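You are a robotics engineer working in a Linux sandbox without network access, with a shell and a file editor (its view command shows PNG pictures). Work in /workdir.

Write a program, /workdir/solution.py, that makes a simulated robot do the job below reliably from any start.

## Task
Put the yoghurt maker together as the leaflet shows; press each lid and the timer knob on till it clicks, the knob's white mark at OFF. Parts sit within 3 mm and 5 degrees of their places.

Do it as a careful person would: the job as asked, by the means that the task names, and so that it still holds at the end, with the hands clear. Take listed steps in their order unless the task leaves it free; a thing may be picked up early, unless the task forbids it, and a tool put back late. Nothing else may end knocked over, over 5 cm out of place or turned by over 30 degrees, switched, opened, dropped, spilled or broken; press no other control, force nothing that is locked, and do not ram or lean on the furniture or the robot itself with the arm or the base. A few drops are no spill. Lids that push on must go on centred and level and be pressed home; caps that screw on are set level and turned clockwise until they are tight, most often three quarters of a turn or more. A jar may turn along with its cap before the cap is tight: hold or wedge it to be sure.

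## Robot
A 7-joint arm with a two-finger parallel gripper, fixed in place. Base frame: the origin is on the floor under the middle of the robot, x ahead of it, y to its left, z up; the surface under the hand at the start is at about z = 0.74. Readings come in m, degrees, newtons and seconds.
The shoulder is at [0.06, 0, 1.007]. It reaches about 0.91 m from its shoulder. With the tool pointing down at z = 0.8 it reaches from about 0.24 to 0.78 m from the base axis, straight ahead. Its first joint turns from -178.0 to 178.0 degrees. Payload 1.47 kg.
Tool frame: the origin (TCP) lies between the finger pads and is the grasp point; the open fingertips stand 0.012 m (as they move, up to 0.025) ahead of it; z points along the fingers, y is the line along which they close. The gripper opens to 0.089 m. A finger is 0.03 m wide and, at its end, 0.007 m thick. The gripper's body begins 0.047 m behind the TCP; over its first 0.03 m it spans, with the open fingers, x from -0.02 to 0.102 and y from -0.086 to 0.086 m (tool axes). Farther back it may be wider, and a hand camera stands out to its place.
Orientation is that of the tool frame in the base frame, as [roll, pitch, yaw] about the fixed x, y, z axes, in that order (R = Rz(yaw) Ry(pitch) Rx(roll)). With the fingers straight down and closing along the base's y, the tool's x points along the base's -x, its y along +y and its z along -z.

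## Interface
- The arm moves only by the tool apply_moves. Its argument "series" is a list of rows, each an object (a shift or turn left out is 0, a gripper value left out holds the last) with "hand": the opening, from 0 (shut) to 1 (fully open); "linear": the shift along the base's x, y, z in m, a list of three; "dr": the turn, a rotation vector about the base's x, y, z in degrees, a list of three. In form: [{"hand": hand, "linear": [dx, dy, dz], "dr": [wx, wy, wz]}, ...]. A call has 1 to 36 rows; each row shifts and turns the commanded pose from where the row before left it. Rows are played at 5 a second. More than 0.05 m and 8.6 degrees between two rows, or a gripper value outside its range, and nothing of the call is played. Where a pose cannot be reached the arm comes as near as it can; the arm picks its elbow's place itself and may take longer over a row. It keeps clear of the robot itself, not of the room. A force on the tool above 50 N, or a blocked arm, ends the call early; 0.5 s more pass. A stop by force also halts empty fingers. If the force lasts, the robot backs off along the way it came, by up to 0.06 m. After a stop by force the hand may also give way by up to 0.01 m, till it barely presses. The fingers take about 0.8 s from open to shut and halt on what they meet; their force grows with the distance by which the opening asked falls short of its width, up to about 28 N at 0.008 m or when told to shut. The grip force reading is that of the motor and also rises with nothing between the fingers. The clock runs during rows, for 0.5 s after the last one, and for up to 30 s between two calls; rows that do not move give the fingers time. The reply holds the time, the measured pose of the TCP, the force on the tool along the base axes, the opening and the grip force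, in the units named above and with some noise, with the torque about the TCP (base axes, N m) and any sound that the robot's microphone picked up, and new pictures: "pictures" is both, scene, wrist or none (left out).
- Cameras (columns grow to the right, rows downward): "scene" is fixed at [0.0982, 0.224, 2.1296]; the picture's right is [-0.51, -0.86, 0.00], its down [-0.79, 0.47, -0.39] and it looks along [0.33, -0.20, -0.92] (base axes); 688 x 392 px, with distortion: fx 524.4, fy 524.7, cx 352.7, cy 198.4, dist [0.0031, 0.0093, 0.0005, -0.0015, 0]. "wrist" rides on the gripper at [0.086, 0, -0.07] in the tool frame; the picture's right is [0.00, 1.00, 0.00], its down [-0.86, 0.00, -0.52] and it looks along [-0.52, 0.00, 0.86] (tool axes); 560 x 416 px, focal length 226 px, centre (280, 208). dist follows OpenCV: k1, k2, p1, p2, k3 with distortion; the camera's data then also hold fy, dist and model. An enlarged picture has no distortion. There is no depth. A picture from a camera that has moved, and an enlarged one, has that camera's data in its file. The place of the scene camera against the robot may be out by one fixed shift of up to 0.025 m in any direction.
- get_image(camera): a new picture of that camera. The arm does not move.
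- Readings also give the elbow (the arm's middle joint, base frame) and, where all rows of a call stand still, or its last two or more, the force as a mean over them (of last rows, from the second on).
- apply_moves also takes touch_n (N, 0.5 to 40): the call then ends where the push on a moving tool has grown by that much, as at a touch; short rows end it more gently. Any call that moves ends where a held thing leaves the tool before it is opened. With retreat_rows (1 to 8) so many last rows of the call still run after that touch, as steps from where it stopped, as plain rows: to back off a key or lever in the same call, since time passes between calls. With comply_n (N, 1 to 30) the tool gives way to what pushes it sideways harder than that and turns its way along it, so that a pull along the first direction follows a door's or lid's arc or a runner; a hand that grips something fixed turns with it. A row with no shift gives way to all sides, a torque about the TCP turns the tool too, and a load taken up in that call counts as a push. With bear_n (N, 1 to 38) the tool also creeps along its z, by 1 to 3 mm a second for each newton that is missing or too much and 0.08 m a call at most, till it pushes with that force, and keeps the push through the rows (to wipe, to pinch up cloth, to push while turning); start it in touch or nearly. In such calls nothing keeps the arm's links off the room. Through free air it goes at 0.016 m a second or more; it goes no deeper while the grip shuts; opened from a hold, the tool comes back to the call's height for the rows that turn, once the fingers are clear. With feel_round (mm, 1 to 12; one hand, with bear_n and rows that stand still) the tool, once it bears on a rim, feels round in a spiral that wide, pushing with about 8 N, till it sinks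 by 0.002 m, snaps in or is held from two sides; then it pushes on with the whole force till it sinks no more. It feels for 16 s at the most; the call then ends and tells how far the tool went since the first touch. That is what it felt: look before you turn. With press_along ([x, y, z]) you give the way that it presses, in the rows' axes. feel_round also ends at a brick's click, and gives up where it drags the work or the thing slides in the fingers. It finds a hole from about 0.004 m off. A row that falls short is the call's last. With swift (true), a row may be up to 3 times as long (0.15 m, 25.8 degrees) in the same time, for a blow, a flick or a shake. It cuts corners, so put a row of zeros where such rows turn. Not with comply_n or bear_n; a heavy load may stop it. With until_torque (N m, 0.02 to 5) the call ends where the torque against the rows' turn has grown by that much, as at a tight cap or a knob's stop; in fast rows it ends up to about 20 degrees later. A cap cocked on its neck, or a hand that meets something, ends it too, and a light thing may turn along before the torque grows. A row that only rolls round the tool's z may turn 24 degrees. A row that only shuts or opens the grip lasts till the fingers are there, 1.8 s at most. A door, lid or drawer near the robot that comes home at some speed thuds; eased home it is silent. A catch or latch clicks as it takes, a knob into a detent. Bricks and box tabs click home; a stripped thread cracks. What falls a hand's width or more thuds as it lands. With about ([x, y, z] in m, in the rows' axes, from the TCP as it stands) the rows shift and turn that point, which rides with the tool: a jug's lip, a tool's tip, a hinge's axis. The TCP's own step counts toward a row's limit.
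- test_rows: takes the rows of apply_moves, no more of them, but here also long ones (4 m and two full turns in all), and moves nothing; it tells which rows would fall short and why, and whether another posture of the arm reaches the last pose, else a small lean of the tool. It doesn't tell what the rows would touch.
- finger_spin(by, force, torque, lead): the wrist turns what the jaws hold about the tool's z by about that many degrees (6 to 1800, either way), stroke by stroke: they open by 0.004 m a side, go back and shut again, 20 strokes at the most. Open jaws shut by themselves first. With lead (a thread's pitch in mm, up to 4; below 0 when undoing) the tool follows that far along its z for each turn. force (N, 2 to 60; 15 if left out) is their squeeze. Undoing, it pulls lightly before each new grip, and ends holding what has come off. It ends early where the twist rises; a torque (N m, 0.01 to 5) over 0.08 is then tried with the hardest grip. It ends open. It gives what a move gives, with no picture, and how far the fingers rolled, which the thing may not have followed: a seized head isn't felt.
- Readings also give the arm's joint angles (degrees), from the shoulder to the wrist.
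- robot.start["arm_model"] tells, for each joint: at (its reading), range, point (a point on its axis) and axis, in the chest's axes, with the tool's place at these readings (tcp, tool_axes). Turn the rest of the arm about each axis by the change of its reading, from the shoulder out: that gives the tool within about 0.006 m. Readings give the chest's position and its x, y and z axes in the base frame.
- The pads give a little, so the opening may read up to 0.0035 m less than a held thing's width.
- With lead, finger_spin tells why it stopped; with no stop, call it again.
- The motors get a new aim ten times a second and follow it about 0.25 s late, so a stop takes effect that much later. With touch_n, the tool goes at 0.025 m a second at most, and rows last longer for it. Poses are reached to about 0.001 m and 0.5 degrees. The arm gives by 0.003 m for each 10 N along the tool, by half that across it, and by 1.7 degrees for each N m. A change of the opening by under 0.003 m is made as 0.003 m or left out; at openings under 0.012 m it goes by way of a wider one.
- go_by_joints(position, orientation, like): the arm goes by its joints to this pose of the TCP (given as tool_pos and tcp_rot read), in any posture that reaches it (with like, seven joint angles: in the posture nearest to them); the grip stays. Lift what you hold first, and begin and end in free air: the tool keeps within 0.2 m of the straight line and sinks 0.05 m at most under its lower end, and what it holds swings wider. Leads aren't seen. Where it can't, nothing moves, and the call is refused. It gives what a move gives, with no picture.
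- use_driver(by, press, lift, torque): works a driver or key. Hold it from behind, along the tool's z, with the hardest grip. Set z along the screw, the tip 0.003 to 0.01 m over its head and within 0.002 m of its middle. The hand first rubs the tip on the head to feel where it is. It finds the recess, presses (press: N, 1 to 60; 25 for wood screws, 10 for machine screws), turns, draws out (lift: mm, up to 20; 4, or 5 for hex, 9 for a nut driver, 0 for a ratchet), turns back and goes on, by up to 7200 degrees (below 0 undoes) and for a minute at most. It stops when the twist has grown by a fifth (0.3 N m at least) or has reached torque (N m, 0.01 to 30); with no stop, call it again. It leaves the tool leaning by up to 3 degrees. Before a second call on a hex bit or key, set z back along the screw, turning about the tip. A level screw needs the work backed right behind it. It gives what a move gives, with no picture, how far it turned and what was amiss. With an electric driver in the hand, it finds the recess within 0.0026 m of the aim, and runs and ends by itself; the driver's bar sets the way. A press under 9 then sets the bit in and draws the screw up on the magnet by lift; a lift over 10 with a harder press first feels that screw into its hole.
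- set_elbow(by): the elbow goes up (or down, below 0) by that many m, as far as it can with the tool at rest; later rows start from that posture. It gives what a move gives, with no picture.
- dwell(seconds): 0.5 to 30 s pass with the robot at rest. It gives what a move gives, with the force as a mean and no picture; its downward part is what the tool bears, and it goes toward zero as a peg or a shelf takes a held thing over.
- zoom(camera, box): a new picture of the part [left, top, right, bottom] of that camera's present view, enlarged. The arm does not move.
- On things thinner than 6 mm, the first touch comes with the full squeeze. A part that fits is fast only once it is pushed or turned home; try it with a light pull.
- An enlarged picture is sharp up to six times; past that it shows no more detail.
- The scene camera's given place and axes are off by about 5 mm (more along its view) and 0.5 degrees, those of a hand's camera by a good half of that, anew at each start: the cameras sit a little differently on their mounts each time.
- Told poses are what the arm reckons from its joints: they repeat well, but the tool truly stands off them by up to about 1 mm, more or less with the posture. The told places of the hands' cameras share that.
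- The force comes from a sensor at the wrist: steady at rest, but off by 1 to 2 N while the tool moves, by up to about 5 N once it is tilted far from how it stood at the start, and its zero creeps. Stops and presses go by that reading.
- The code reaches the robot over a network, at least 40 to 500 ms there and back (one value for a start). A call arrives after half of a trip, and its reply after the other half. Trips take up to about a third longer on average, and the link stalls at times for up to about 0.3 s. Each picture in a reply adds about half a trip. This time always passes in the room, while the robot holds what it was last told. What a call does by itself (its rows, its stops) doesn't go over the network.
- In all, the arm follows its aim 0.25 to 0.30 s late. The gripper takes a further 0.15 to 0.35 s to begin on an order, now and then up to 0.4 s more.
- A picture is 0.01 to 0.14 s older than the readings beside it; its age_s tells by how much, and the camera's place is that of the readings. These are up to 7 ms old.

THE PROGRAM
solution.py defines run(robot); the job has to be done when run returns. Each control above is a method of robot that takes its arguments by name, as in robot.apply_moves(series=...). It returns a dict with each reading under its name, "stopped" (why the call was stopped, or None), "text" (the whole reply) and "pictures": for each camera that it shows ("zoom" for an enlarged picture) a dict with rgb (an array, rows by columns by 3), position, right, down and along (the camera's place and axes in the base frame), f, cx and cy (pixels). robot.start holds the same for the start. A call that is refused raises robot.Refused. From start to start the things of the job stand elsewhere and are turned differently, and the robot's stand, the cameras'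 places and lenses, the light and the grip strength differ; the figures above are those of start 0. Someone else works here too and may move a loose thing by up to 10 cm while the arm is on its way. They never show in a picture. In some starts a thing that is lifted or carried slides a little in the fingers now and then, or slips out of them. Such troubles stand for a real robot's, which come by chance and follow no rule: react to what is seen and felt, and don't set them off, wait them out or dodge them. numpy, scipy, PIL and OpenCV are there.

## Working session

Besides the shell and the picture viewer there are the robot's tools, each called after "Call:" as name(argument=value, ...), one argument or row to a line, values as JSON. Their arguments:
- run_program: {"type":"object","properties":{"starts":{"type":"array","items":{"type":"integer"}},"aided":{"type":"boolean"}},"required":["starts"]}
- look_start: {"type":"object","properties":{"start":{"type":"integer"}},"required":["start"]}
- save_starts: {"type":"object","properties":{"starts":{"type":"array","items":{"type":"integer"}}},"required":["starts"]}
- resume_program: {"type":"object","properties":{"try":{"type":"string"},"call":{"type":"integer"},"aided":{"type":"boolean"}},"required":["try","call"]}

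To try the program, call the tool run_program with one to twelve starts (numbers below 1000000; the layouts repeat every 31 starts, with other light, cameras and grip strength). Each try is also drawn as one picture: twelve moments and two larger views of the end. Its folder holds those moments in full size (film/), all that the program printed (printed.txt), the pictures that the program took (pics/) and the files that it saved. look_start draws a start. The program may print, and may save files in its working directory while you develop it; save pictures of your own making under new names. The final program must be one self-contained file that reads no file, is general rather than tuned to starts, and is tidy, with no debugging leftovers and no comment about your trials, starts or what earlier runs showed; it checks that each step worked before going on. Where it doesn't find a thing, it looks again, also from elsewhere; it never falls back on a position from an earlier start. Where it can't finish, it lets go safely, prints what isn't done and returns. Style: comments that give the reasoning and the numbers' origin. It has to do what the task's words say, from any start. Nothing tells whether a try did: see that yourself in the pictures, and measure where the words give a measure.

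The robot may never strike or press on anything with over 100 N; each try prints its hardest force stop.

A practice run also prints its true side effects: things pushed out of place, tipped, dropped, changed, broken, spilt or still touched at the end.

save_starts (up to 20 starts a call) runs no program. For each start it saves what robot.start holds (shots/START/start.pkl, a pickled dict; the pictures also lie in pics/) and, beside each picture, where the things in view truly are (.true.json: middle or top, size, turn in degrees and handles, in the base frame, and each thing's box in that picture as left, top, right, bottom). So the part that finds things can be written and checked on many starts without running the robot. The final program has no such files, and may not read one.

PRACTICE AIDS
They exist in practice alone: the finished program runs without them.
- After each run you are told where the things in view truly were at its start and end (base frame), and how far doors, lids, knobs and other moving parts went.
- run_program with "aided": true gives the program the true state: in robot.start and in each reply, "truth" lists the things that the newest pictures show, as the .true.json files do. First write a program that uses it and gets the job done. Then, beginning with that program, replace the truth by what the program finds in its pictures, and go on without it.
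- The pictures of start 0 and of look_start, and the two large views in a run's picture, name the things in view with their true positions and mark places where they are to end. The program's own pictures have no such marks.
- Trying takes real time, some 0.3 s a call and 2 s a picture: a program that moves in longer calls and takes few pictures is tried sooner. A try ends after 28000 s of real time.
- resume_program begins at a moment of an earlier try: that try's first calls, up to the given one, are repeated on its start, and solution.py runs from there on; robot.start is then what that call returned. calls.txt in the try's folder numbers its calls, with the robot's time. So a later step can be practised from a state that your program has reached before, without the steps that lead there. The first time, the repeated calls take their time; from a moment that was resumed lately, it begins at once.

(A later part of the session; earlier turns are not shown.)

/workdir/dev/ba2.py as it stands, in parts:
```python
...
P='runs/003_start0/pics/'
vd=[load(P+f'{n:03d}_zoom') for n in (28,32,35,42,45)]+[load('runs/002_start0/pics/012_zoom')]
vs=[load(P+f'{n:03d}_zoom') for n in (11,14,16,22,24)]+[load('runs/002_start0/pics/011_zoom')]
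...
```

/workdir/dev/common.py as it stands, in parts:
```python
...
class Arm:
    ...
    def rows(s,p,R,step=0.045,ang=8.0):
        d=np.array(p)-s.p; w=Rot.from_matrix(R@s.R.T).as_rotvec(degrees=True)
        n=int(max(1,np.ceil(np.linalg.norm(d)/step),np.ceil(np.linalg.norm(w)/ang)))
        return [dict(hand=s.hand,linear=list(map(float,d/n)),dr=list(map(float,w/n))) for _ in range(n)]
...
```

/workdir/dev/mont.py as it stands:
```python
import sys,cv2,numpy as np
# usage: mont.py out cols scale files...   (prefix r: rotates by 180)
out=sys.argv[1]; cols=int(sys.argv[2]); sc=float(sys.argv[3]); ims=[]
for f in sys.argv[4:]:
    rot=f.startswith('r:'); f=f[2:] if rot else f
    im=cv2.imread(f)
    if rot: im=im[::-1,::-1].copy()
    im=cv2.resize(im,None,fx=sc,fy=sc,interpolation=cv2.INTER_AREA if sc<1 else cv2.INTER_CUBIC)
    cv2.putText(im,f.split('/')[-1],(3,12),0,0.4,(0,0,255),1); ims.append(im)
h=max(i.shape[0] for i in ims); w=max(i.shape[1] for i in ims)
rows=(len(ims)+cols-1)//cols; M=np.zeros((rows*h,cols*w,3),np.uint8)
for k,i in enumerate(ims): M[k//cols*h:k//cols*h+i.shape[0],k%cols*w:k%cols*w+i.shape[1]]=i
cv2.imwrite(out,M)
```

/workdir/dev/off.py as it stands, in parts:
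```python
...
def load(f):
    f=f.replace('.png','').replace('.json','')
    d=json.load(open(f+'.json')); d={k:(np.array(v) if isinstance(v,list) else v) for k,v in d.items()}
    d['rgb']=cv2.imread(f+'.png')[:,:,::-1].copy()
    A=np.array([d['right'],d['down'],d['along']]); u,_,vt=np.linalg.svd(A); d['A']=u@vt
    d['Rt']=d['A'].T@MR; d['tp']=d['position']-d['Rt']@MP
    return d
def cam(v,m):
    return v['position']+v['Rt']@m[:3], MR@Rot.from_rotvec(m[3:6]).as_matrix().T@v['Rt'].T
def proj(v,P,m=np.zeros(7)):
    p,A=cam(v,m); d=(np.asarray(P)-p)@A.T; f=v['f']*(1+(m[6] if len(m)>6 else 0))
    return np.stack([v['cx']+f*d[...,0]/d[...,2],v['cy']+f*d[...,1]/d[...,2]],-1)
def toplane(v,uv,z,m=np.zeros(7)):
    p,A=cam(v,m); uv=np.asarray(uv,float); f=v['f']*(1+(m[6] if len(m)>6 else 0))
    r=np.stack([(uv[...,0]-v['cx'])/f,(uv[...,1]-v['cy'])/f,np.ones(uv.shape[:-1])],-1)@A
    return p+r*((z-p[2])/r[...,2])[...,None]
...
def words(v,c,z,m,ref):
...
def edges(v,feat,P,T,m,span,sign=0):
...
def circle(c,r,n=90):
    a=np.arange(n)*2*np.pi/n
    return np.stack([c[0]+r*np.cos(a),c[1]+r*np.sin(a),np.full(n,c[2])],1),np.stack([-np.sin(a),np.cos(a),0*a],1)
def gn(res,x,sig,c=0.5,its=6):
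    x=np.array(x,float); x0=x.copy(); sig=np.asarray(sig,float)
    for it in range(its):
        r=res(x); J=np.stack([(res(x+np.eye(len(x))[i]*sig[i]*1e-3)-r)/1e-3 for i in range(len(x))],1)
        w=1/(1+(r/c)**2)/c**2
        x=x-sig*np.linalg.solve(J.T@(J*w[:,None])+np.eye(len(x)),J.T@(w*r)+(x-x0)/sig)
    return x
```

View /workdir/v/a.png

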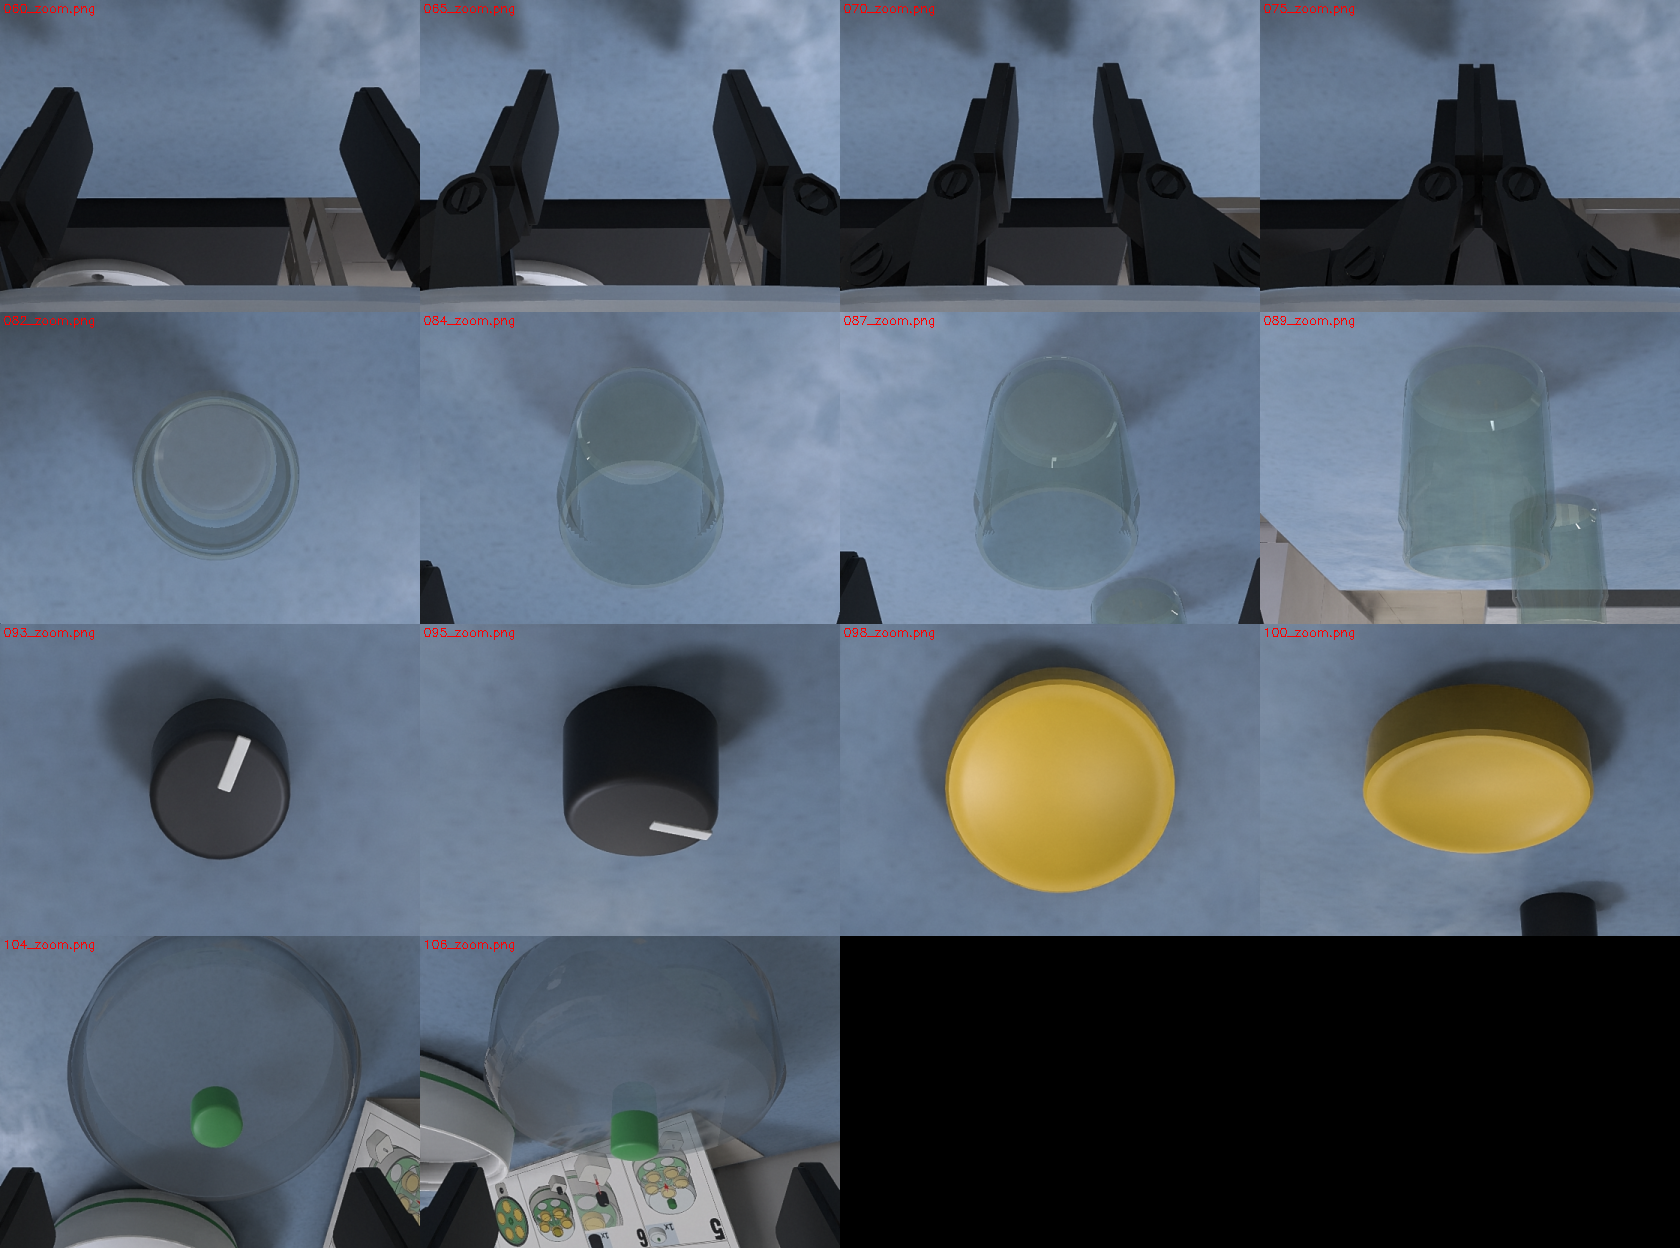

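```bash
cd /workdir; cat > dev/ba4.py <<'EOF'
import sys; sys.path.insert(0,'dev')
from off import *
np.set_printoptions(precision=2,suppress=True,linewidth=200)
P='runs/004_start3/pics/'
vs=[load(P+f'{n:03d}_zoom') for n in (4,6,8,11,13,16,18,21,23,26)]
vd=[load(P+f'{n:03d}_zoom') for n in (51,54,13,16,18,21,23,26)]
F=[v['rgb'][...,0].astype(float)-v['rgb'][...,2] for v in vs]
vr=[load(P+f'{n:03d}_zoom') for n in (28,31,33,35,37,40)]
G=[v['rgb'][...,1].astype(float)-v['rgb'][...,2] for v in vr]
ref={'OFF':(.49576,.0435,.0025,.0075),'HOURS':(.47244,.02037,.0022,.012),'12':(.48727,-.00127,.003,.005),'10':(.50295,-.00146,.003,.005),'8':(.515,.00893,.003,.002),'6':(.51767,.02425,.003,.002)}
keys=list(ref)
x=np.r_[np.zeros(7), 0.776, 0.631,0.02,0.109, 0.675,-0.231,0.762,0.097,0.062,0.0277,np.radians(-72-90),np.array([ref[k][:2] for k in keys]).ravel(),0.806]
for usef in (0,1):
  for it,sp in enumerate((14,8,5,3,3)):
    m=x[:7]; pts=x[18:30].reshape(-1,2); ref={k:(*pts[i],*ref[k][2:]) for i,k in enumerate(keys)}
    od=[words(v,[0.496,0.02],x[7],m,ref) for v in vd]
    med={k:np.median([o[k][1] for o in od if k in o]) for k in keys}
    od=[{k:a for k,a in o.items() if abs(a[1]/med[k]-1)<0.35} for o in od]
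    ob=[]
    for v,f in zip(vs,F):
        cp=cam(v,m)[0]
        Pp,T=circle([x[8],x[9],x[30]],x[10],120); q,n,b=edges(v,f,Pp,T,m,sp,0); ob.append(q[(b>0.5*np.percentile(b,70))&(((Pp[:,:2]-x[8:10])*(cp[:2]-Pp[:,:2])).sum(1)<0)])
    orr=[];oh=[]
    for v,f in zip(vr,G):
        cp=cam(v,m)[0]
        Pp,T=circle(x[11:14],x[14],120); q,n,b=edges(v,f,Pp,T,m,sp,0); ok=(b>0.5*np.percentile(b,70))&(((Pp[:,:2]-x[11:13])*(cp[:2]-Pp[:,:2])).sum(1)<0); orr.append(q[ok]); l=[]
        for k in range(5):
            a=x[17]+k*2*np.pi/5; c=x[11:14]+x[15]*np.array([np.cos(a),np.sin(a),0]); Pp,T=circle(c,x[16],48); q,n,b=edges(v,f,Pp,T,m,sp,0)
            ok=(b>0.5*np.percentile(b,70))&(((Pp[:,:2]-c[:2])*(cp[:2]-Pp[:,:2])).sum(1)>0); l.append(q[ok])
        oh.append(l)
    def parts(x):
        m=x[:7].copy(); m[6]*=usef; pts=x[18:30].reshape(-1,2)
        r1=[np.concatenate([[]]+[(toplane(v,a[0],x[7],m)[:2]-pts[keys.index(k)]) for k,a in o.items()]) for v,o in zip(vd,od)]
        r2=[np.linalg.norm(toplane(v,q,x[30],m)[:,:2]-x[8:10],axis=1)-x[10] for v,q in zip(vs,ob)]
        r3=[np.linalg.norm(toplane(v,q,x[13],m)[:,:2]-x[11:13],axis=1)-x[14] for v,q in zip(vr,orr)]
        r4=[np.concatenate([np.linalg.norm(toplane(v,q,x[13],m)[:,:2]-x[11:13]-x[15]*np.array([np.cos(x[17]+k*2*np.pi/5),np.sin(x[17]+k*2*np.pi/5)]),axis=1)-x[16] for k,q in enumerate(l)]) for v,l in zip(vr,oh)]
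        return r1,r2,r3,r4
    def res(x):
        r1,r2,r3,r4=parts(x); return np.concatenate([np.concatenate(r1)*(3 if it>1 else 0.1)]+r2+r3+r4)*1000
    x=gn(res,x,np.r_[[0.003]*3,[0.01]*4,[0.005]*10,0.05,[0.002 if it>1 else 0.0001]*12,0.005])
  print('cam',x[:3]*1000,np.degrees(x[3:6]),'f%',x[6]*100*usef,'pod z',x[7]*1000,'rim',x[8:11]*1000,x[30]*1000,'rack',x[11:17]*1000,np.degrees(x[17]))
  print((x[18:30].reshape(-1,2)-x[8:10]).T*1000)
  for r in parts(x): print(np.array([np.median(abs(a)) if len(a) else -1e-3 for a in r])*1000)
  if not usef: np.save('dev/m3.npy',np.r_[x[:6],0])
EOF
python3 dev/ba4.py
```

```text
cam [ 1.03 -2.19 -1.93] [ 0.04 -0.11 -0.01] f% 0.0 pod z 776.0050532808198 rim [629.78  20.58 109.16] 804.6302301105762 rack [ 675.18 -230.73  761.19   96.85   62.98   27.66] -162.09976748678145
[[-134.79 -158.33 -143.13 -127.36 -114.8  -112.2 ]
 [  23.67    0.08  -21.85  -21.97  -11.39    4.15]]
[0.18 0.12 0.14 0.18 0.11 0.12 0.27 0.09]
[0.08 0.12 0.08 0.08 0.13 0.26 0.08 0.1  0.14 0.08]
[0.17 0.11 0.14 0.09 0.04 0.16]
[0.07 0.11 0.09 0.1  0.05 0.09]
cam [ 1.1  -2.21 -2.17] [ 0.05 -0.1  -0.03] f% 0.08575160030696095 pod z 775.9570672437723 rim [629.79  20.59 109.18] 804.5887988008997 rack [ 675.19 -230.73  761.18   96.85   62.98   27.66] -162.08850517739438
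[[-134.82 -158.36 -143.15 -127.38 -115.37 -112.13]
 [  23.64    0.07  -21.86  -22.    -11.54    4.14]]
[0.23 0.15 0.13 0.19 0.11 0.11 0.13 0.09]
[0.1  0.12 0.08 0.08 0.14 0.27 0.07 0.1  0.15 0.08]
[0.17 0.11 0.14 0.09 0.04 0.16]
[0.06 0.12 0.08 0.1  0.05 0.09]
```

```bash
cd /workdir; cat > dev/prof.py <<'EOF'
import sys; sys.path.insert(0,'dev')
from off import *
P='runs/004_start3/pics/'; m=np.load('dev/m3.npy')
def side(v,c,half,z0,z1,res):
    # picture mapped on the vertical plane through the axis, square to the line of sight
    cp=cam(v,m)[0]; d=np.array(c)-cp[:2]; d/=np.linalg.norm(d); t=np.array([d[1],-d[0]])
    s=np.arange(-half,half,res); z=np.arange(z1,z0,-res); S,Z=np.meshgrid(s,z)
    uv=proj(v,np.stack([c[0]+S*t[0],c[1]+S*t[1],Z],-1),m).astype(np.float32)-.5
    return cv2.remap(v['rgb'],uv[...,0],uv[...,1],cv2.INTER_CUBIC)
def draw(n,c,prof,k=2,crop=None,gain=1):
    v=load(P+f'{n:03d}_zoom'); im=v['rgb'].astype(float); im=np.clip((im-im.mean())*gain+im.mean(),0,255).astype(np.uint8)
    im=cv2.resize(im,None,fx=k,fy=k,interpolation=cv2.INTER_CUBIC); U=[]
    for r,z in prof:
        uv=proj(v,circle([c[0],c[1],0.74+z/1000],r/1000,60)[0],m)*k; U.append(uv)
        for p in uv: cv2.circle(im,(int(p[0]),int(p[1])),1,(255,0,0),-1)
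    U=np.concatenate(U); ctr=(U.min(0)+U.max(0))/2; h=max(np.ptp(U,axis=0))*0.58
    return cv2.warpAffine(im,np.array([[210/h,0,210-ctr[0]*210/h],[0,210/h,210-ctr[1]*210/h]]),(420,420),flags=cv2.INTER_AREA)
jar=[(25,0),(27,2),(27,55),(25,58),(25,70)]
lid=[(29.5,0),(29.5,12.5),(28,14)]
knob=[(14,0),(14,16.5),(12.5,18.5)]
ims=[draw(n,(0.3252,-0.2518),jar,gain=2.5) for n in (82,84,87,89)]+[draw(n,(0.363,0.088),lid) for n in (98,100)]+[draw(n,(0.395,-0.012),knob,gain=1.5) for n in (93,95)]
ims+=[draw(n,(0.697,0.264),[(14,78),(14,96),(12,98)]) for n in (104,106)]+[draw(28,(0.67518,-0.23073),[(11,22),(8,28),(8,78),(6,80)],gain=2),draw(54,(0.62978-0.135,0.02058),[(3,36),(3,47),(2.2,48)],4,gain=2)]
cv2.imwrite('v/a.png',np.vstack([np.hstack(ims[i*4:i*4+4]) for i in range(3)])[:,:,::-1])
EOF
python3 dev/prof.py
```

```text
(no output)
```

View /workdir/v/a.png

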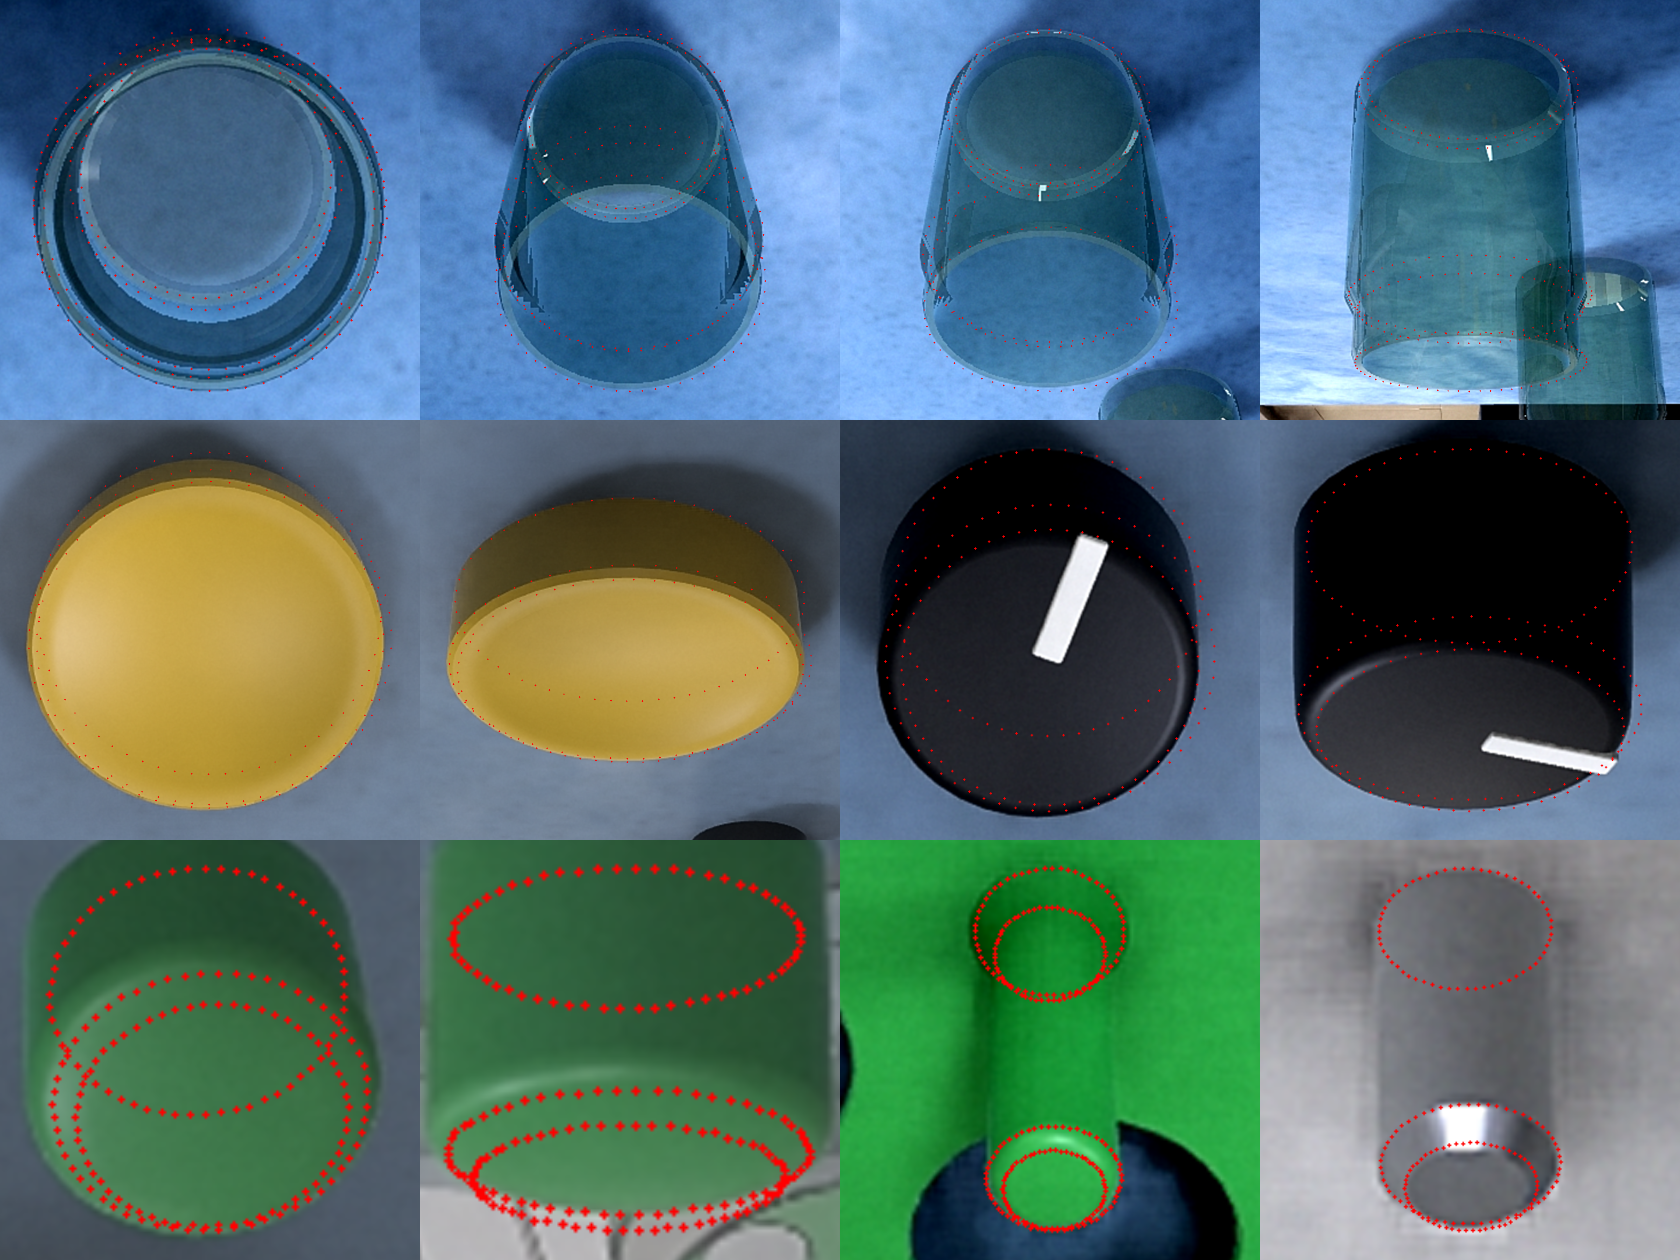

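```bash
cd /workdir
python3 - <<'EOF'
import sys,pickle; sys.path.insert(0,'dev')
from off import *
np.set_printoptions(precision=2,suppress=True,linewidth=200)
ims=[]
for s in range(16):
    d=pickle.load(open(f'shots/{s}/start.pkl','rb')); c=d['pictures']['wrist']; rgb=c['rgb']
    T=json.load(open(f'shots/{s}/pics/000_wrist.true.json'))['things']
    L=np.log(cv2.GaussianBlur(rgb.astype(np.float32),(0,0),1.0)+4); u=L[...,1]-L[...,2]; v=L[...,0]-L[...,1]; b=L.mean(-1)
    tab=(u<-0.08)&(b>4); u0,v0,b0=np.median(u[tab]),np.median(v[tab]),np.median(b[tab])
    out=f'{s} tab {u0:.2f} {v0:.2f} {b0:.2f} noise {np.std((rgb[...,1]-cv2.GaussianBlur(rgb[...,1].astype(np.float32),(0,0),2))[20:60,250:300]):.1f} '
    seen=set()
    for t in T:
        P=np.array(t['centre']); n=t['name'].split()[-1]
        if n=='cover': P=P+[-0.05,0,0]
        dd=P-c['position']; x,y=int(c['cx']+c['f']*(dd@c['right'])/(dd@c['along'])),int(c['cy']+c['f']*(dd@c['down'])/(dd@c['along']))
        if n in seen or not(3<x<556 and 3<y<245): continue
        seen.add(n); w=(slice(y-2,y+3),slice(x-2,x+3))
        out+=f'| {n} {np.median(u[w])-u0:.2f} {np.median(v[w])-v0:.2f} {np.median(b[w])-b0:.2f} '
    print(out)
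    tint=(u-u0-(v-v0))/2
    if s in (0,1,5,6,8,11): ims.append(np.clip(128+tint*1000,0,255).astype(np.uint8))
cv2.imwrite('v/a.png',np.vstack([np.hstack(ims[:3]),np.hstack(ims[3:])]))
EOF
```

```text
0 tab -0.16 -0.15 4.89 noise 1.5 | base 0.14 0.15 0.09 | rack 0.66 -0.55 -0.47 | jar 0.07 0.04 -0.11 | cover 0.03 0.02 -0.23 | lid 1.12 0.35 0.01 | knob 0.10 0.14 -0.87 
1 tab -0.15 -0.14 4.84 noise 1.3 | jar 0.07 0.03 -0.06 | cover 0.02 0.01 -0.20 | lid 1.20 0.35 -0.02 | knob 0.11 0.15 -0.86 
2 tab -0.16 -0.15 4.89 noise 2.1 | base 0.15 0.15 0.11 | jar 0.12 0.00 -0.09 | lid 1.23 0.35 -0.08 | knob 0.09 0.14 -0.91 
3 tab -0.17 -0.16 4.94 noise 1.8 | base 0.14 0.15 0.14 | jar 0.07 -0.02 -0.06 | lid 1.14 0.36 -0.14 | knob 0.10 0.15 -0.81 
4 tab -0.16 -0.13 4.84 noise 1.3 | base 0.13 0.15 0.13 | jar 0.07 0.04 -0.15 | lid 1.06 0.35 0.02 | knob 0.13 0.16 -0.51 
5 tab -0.10 -0.03 4.95 noise 1.3 | base 0.15 0.16 0.13 | jar 0.12 -0.00 -0.04 | knob 0.13 0.15 -0.73 
6 tab -0.11 -0.11 4.73 noise 2.4 | jar 0.12 -0.01 -0.21 | lid 1.28 0.35 -0.01 | knob 0.10 0.14 -0.94 
7 tab -0.12 -0.14 4.93 noise 1.7 | jar 0.11 -0.01 -0.08 | lid 1.24 0.35 -0.10 | knob 0.07 0.12 -0.99 
8 tab -0.11 -0.11 4.97 noise 2.1 | base 0.14 0.15 0.09 | rack 0.70 -0.57 -0.79 | jar 0.07 0.04 -0.16 | cover 0.03 0.03 -0.27 | lid 1.20 0.35 -0.07 | knob 0.10 0.15 -0.97 
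9 tab -0.18 -0.17 4.88 noise 2.0 | jar 0.11 -0.04 -0.20 | lid 1.23 0.36 -0.01 | knob 0.14 0.15 -0.23 
10 tab -0.15 -0.16 4.81 noise 2.6 | base 0.14 0.15 0.14 | jar 0.08 0.03 -0.09 | lid 1.19 0.35 -0.08 | knob 0.10 0.14 -0.92 
11 tab -0.19 -0.15 4.76 noise 4.0 | base 0.14 0.15 0.13 | rack 0.68 -0.58 -0.61 | jar 0.07 0.04 -0.03 | cover 0.03 0.02 -0.22 | lid 1.19 0.36 -0.12 | knob 0.11 0.15 -0.71 
12 tab -0.19 -0.17 4.93 noise 2.1 | jar 0.06 0.04 -0.05 | lid 1.25 0.36 -0.07 | knob 0.10 0.15 -0.99 
13 tab -0.12 -0.11 4.94 noise 2.2 | jar 0.12 0.03 -0.04 | lid 1.20 0.35 -0.02 | knob 0.12 0.16 -1.05 
14 tab -0.16 -0.15 4.87 noise 1.5 | base 0.15 0.15 0.23 | jar 0.07 0.04 -0.08 | lid 1.20 0.35 0.14 | knob 0.14 0.16 -0.03 
15 tab -0.19 -0.16 4.88 noise 5.7 | jar 0.10 -0.03 -0.07 | lid 1.19 0.36 -0.07 | knob 0.09 0.14 -0.87 
```

View /workdir/v/a.png

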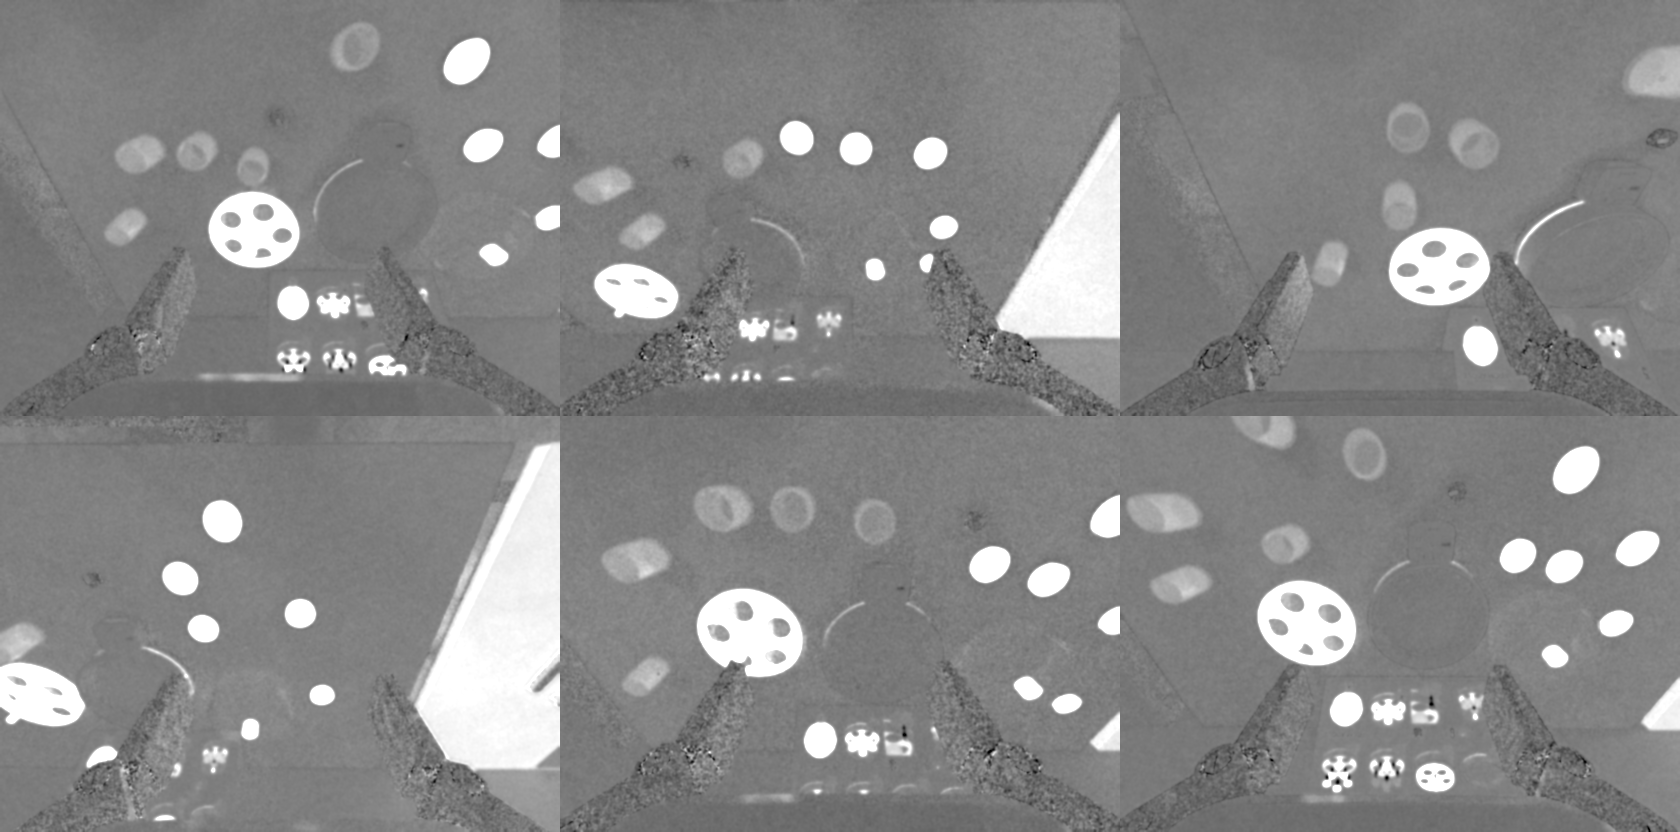

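```bash
cd /workdir; python3 - <<'EOF'
import sys,pickle; sys.path.insert(0,'dev')
from off import *
P='runs/004_start3/pics/'; rows=[[],[]]
for n in (82,84,87,104):
    v=load(P+f'{n:03d}_zoom'); L=np.log(cv2.GaussianBlur(v['rgb'].astype(np.float32),(0,0),1.0)+4)
    tint=L[...,1]-(L[...,0]+L[...,2])/2; warm=(L[...,0]-L[...,2])/2
    print(n,np.median(tint),np.median(warm),np.percentile(warm[:,:100],[1,99]))
    sl=slice(70,490)
    rows[0].append(np.clip(80+(tint-np.median(tint))*1500,0,255).astype(np.uint8)[:,sl]); rows[1].append(np.clip(80+(warm-np.median(warm))*1500,0,255).astype(np.uint8)[:,sl])
cv2.imwrite('v/a.png',np.vstack([np.hstack(r) for r in rows]))
m=np.load('dev/m3.npy'); v=load(P+'006_zoom')
EOF
```

```text
82 -0.006611824 -0.16026556 [-0.17822314 -0.14403091]
84 -0.006611347 -0.15534401 [-0.17747049 -0.10604797]
87 -0.008325577 -0.15480745 [-0.16321011 -0.12244486]
104 -0.0019555092 -0.14440858 [-0.16303518 -0.03603901]
```

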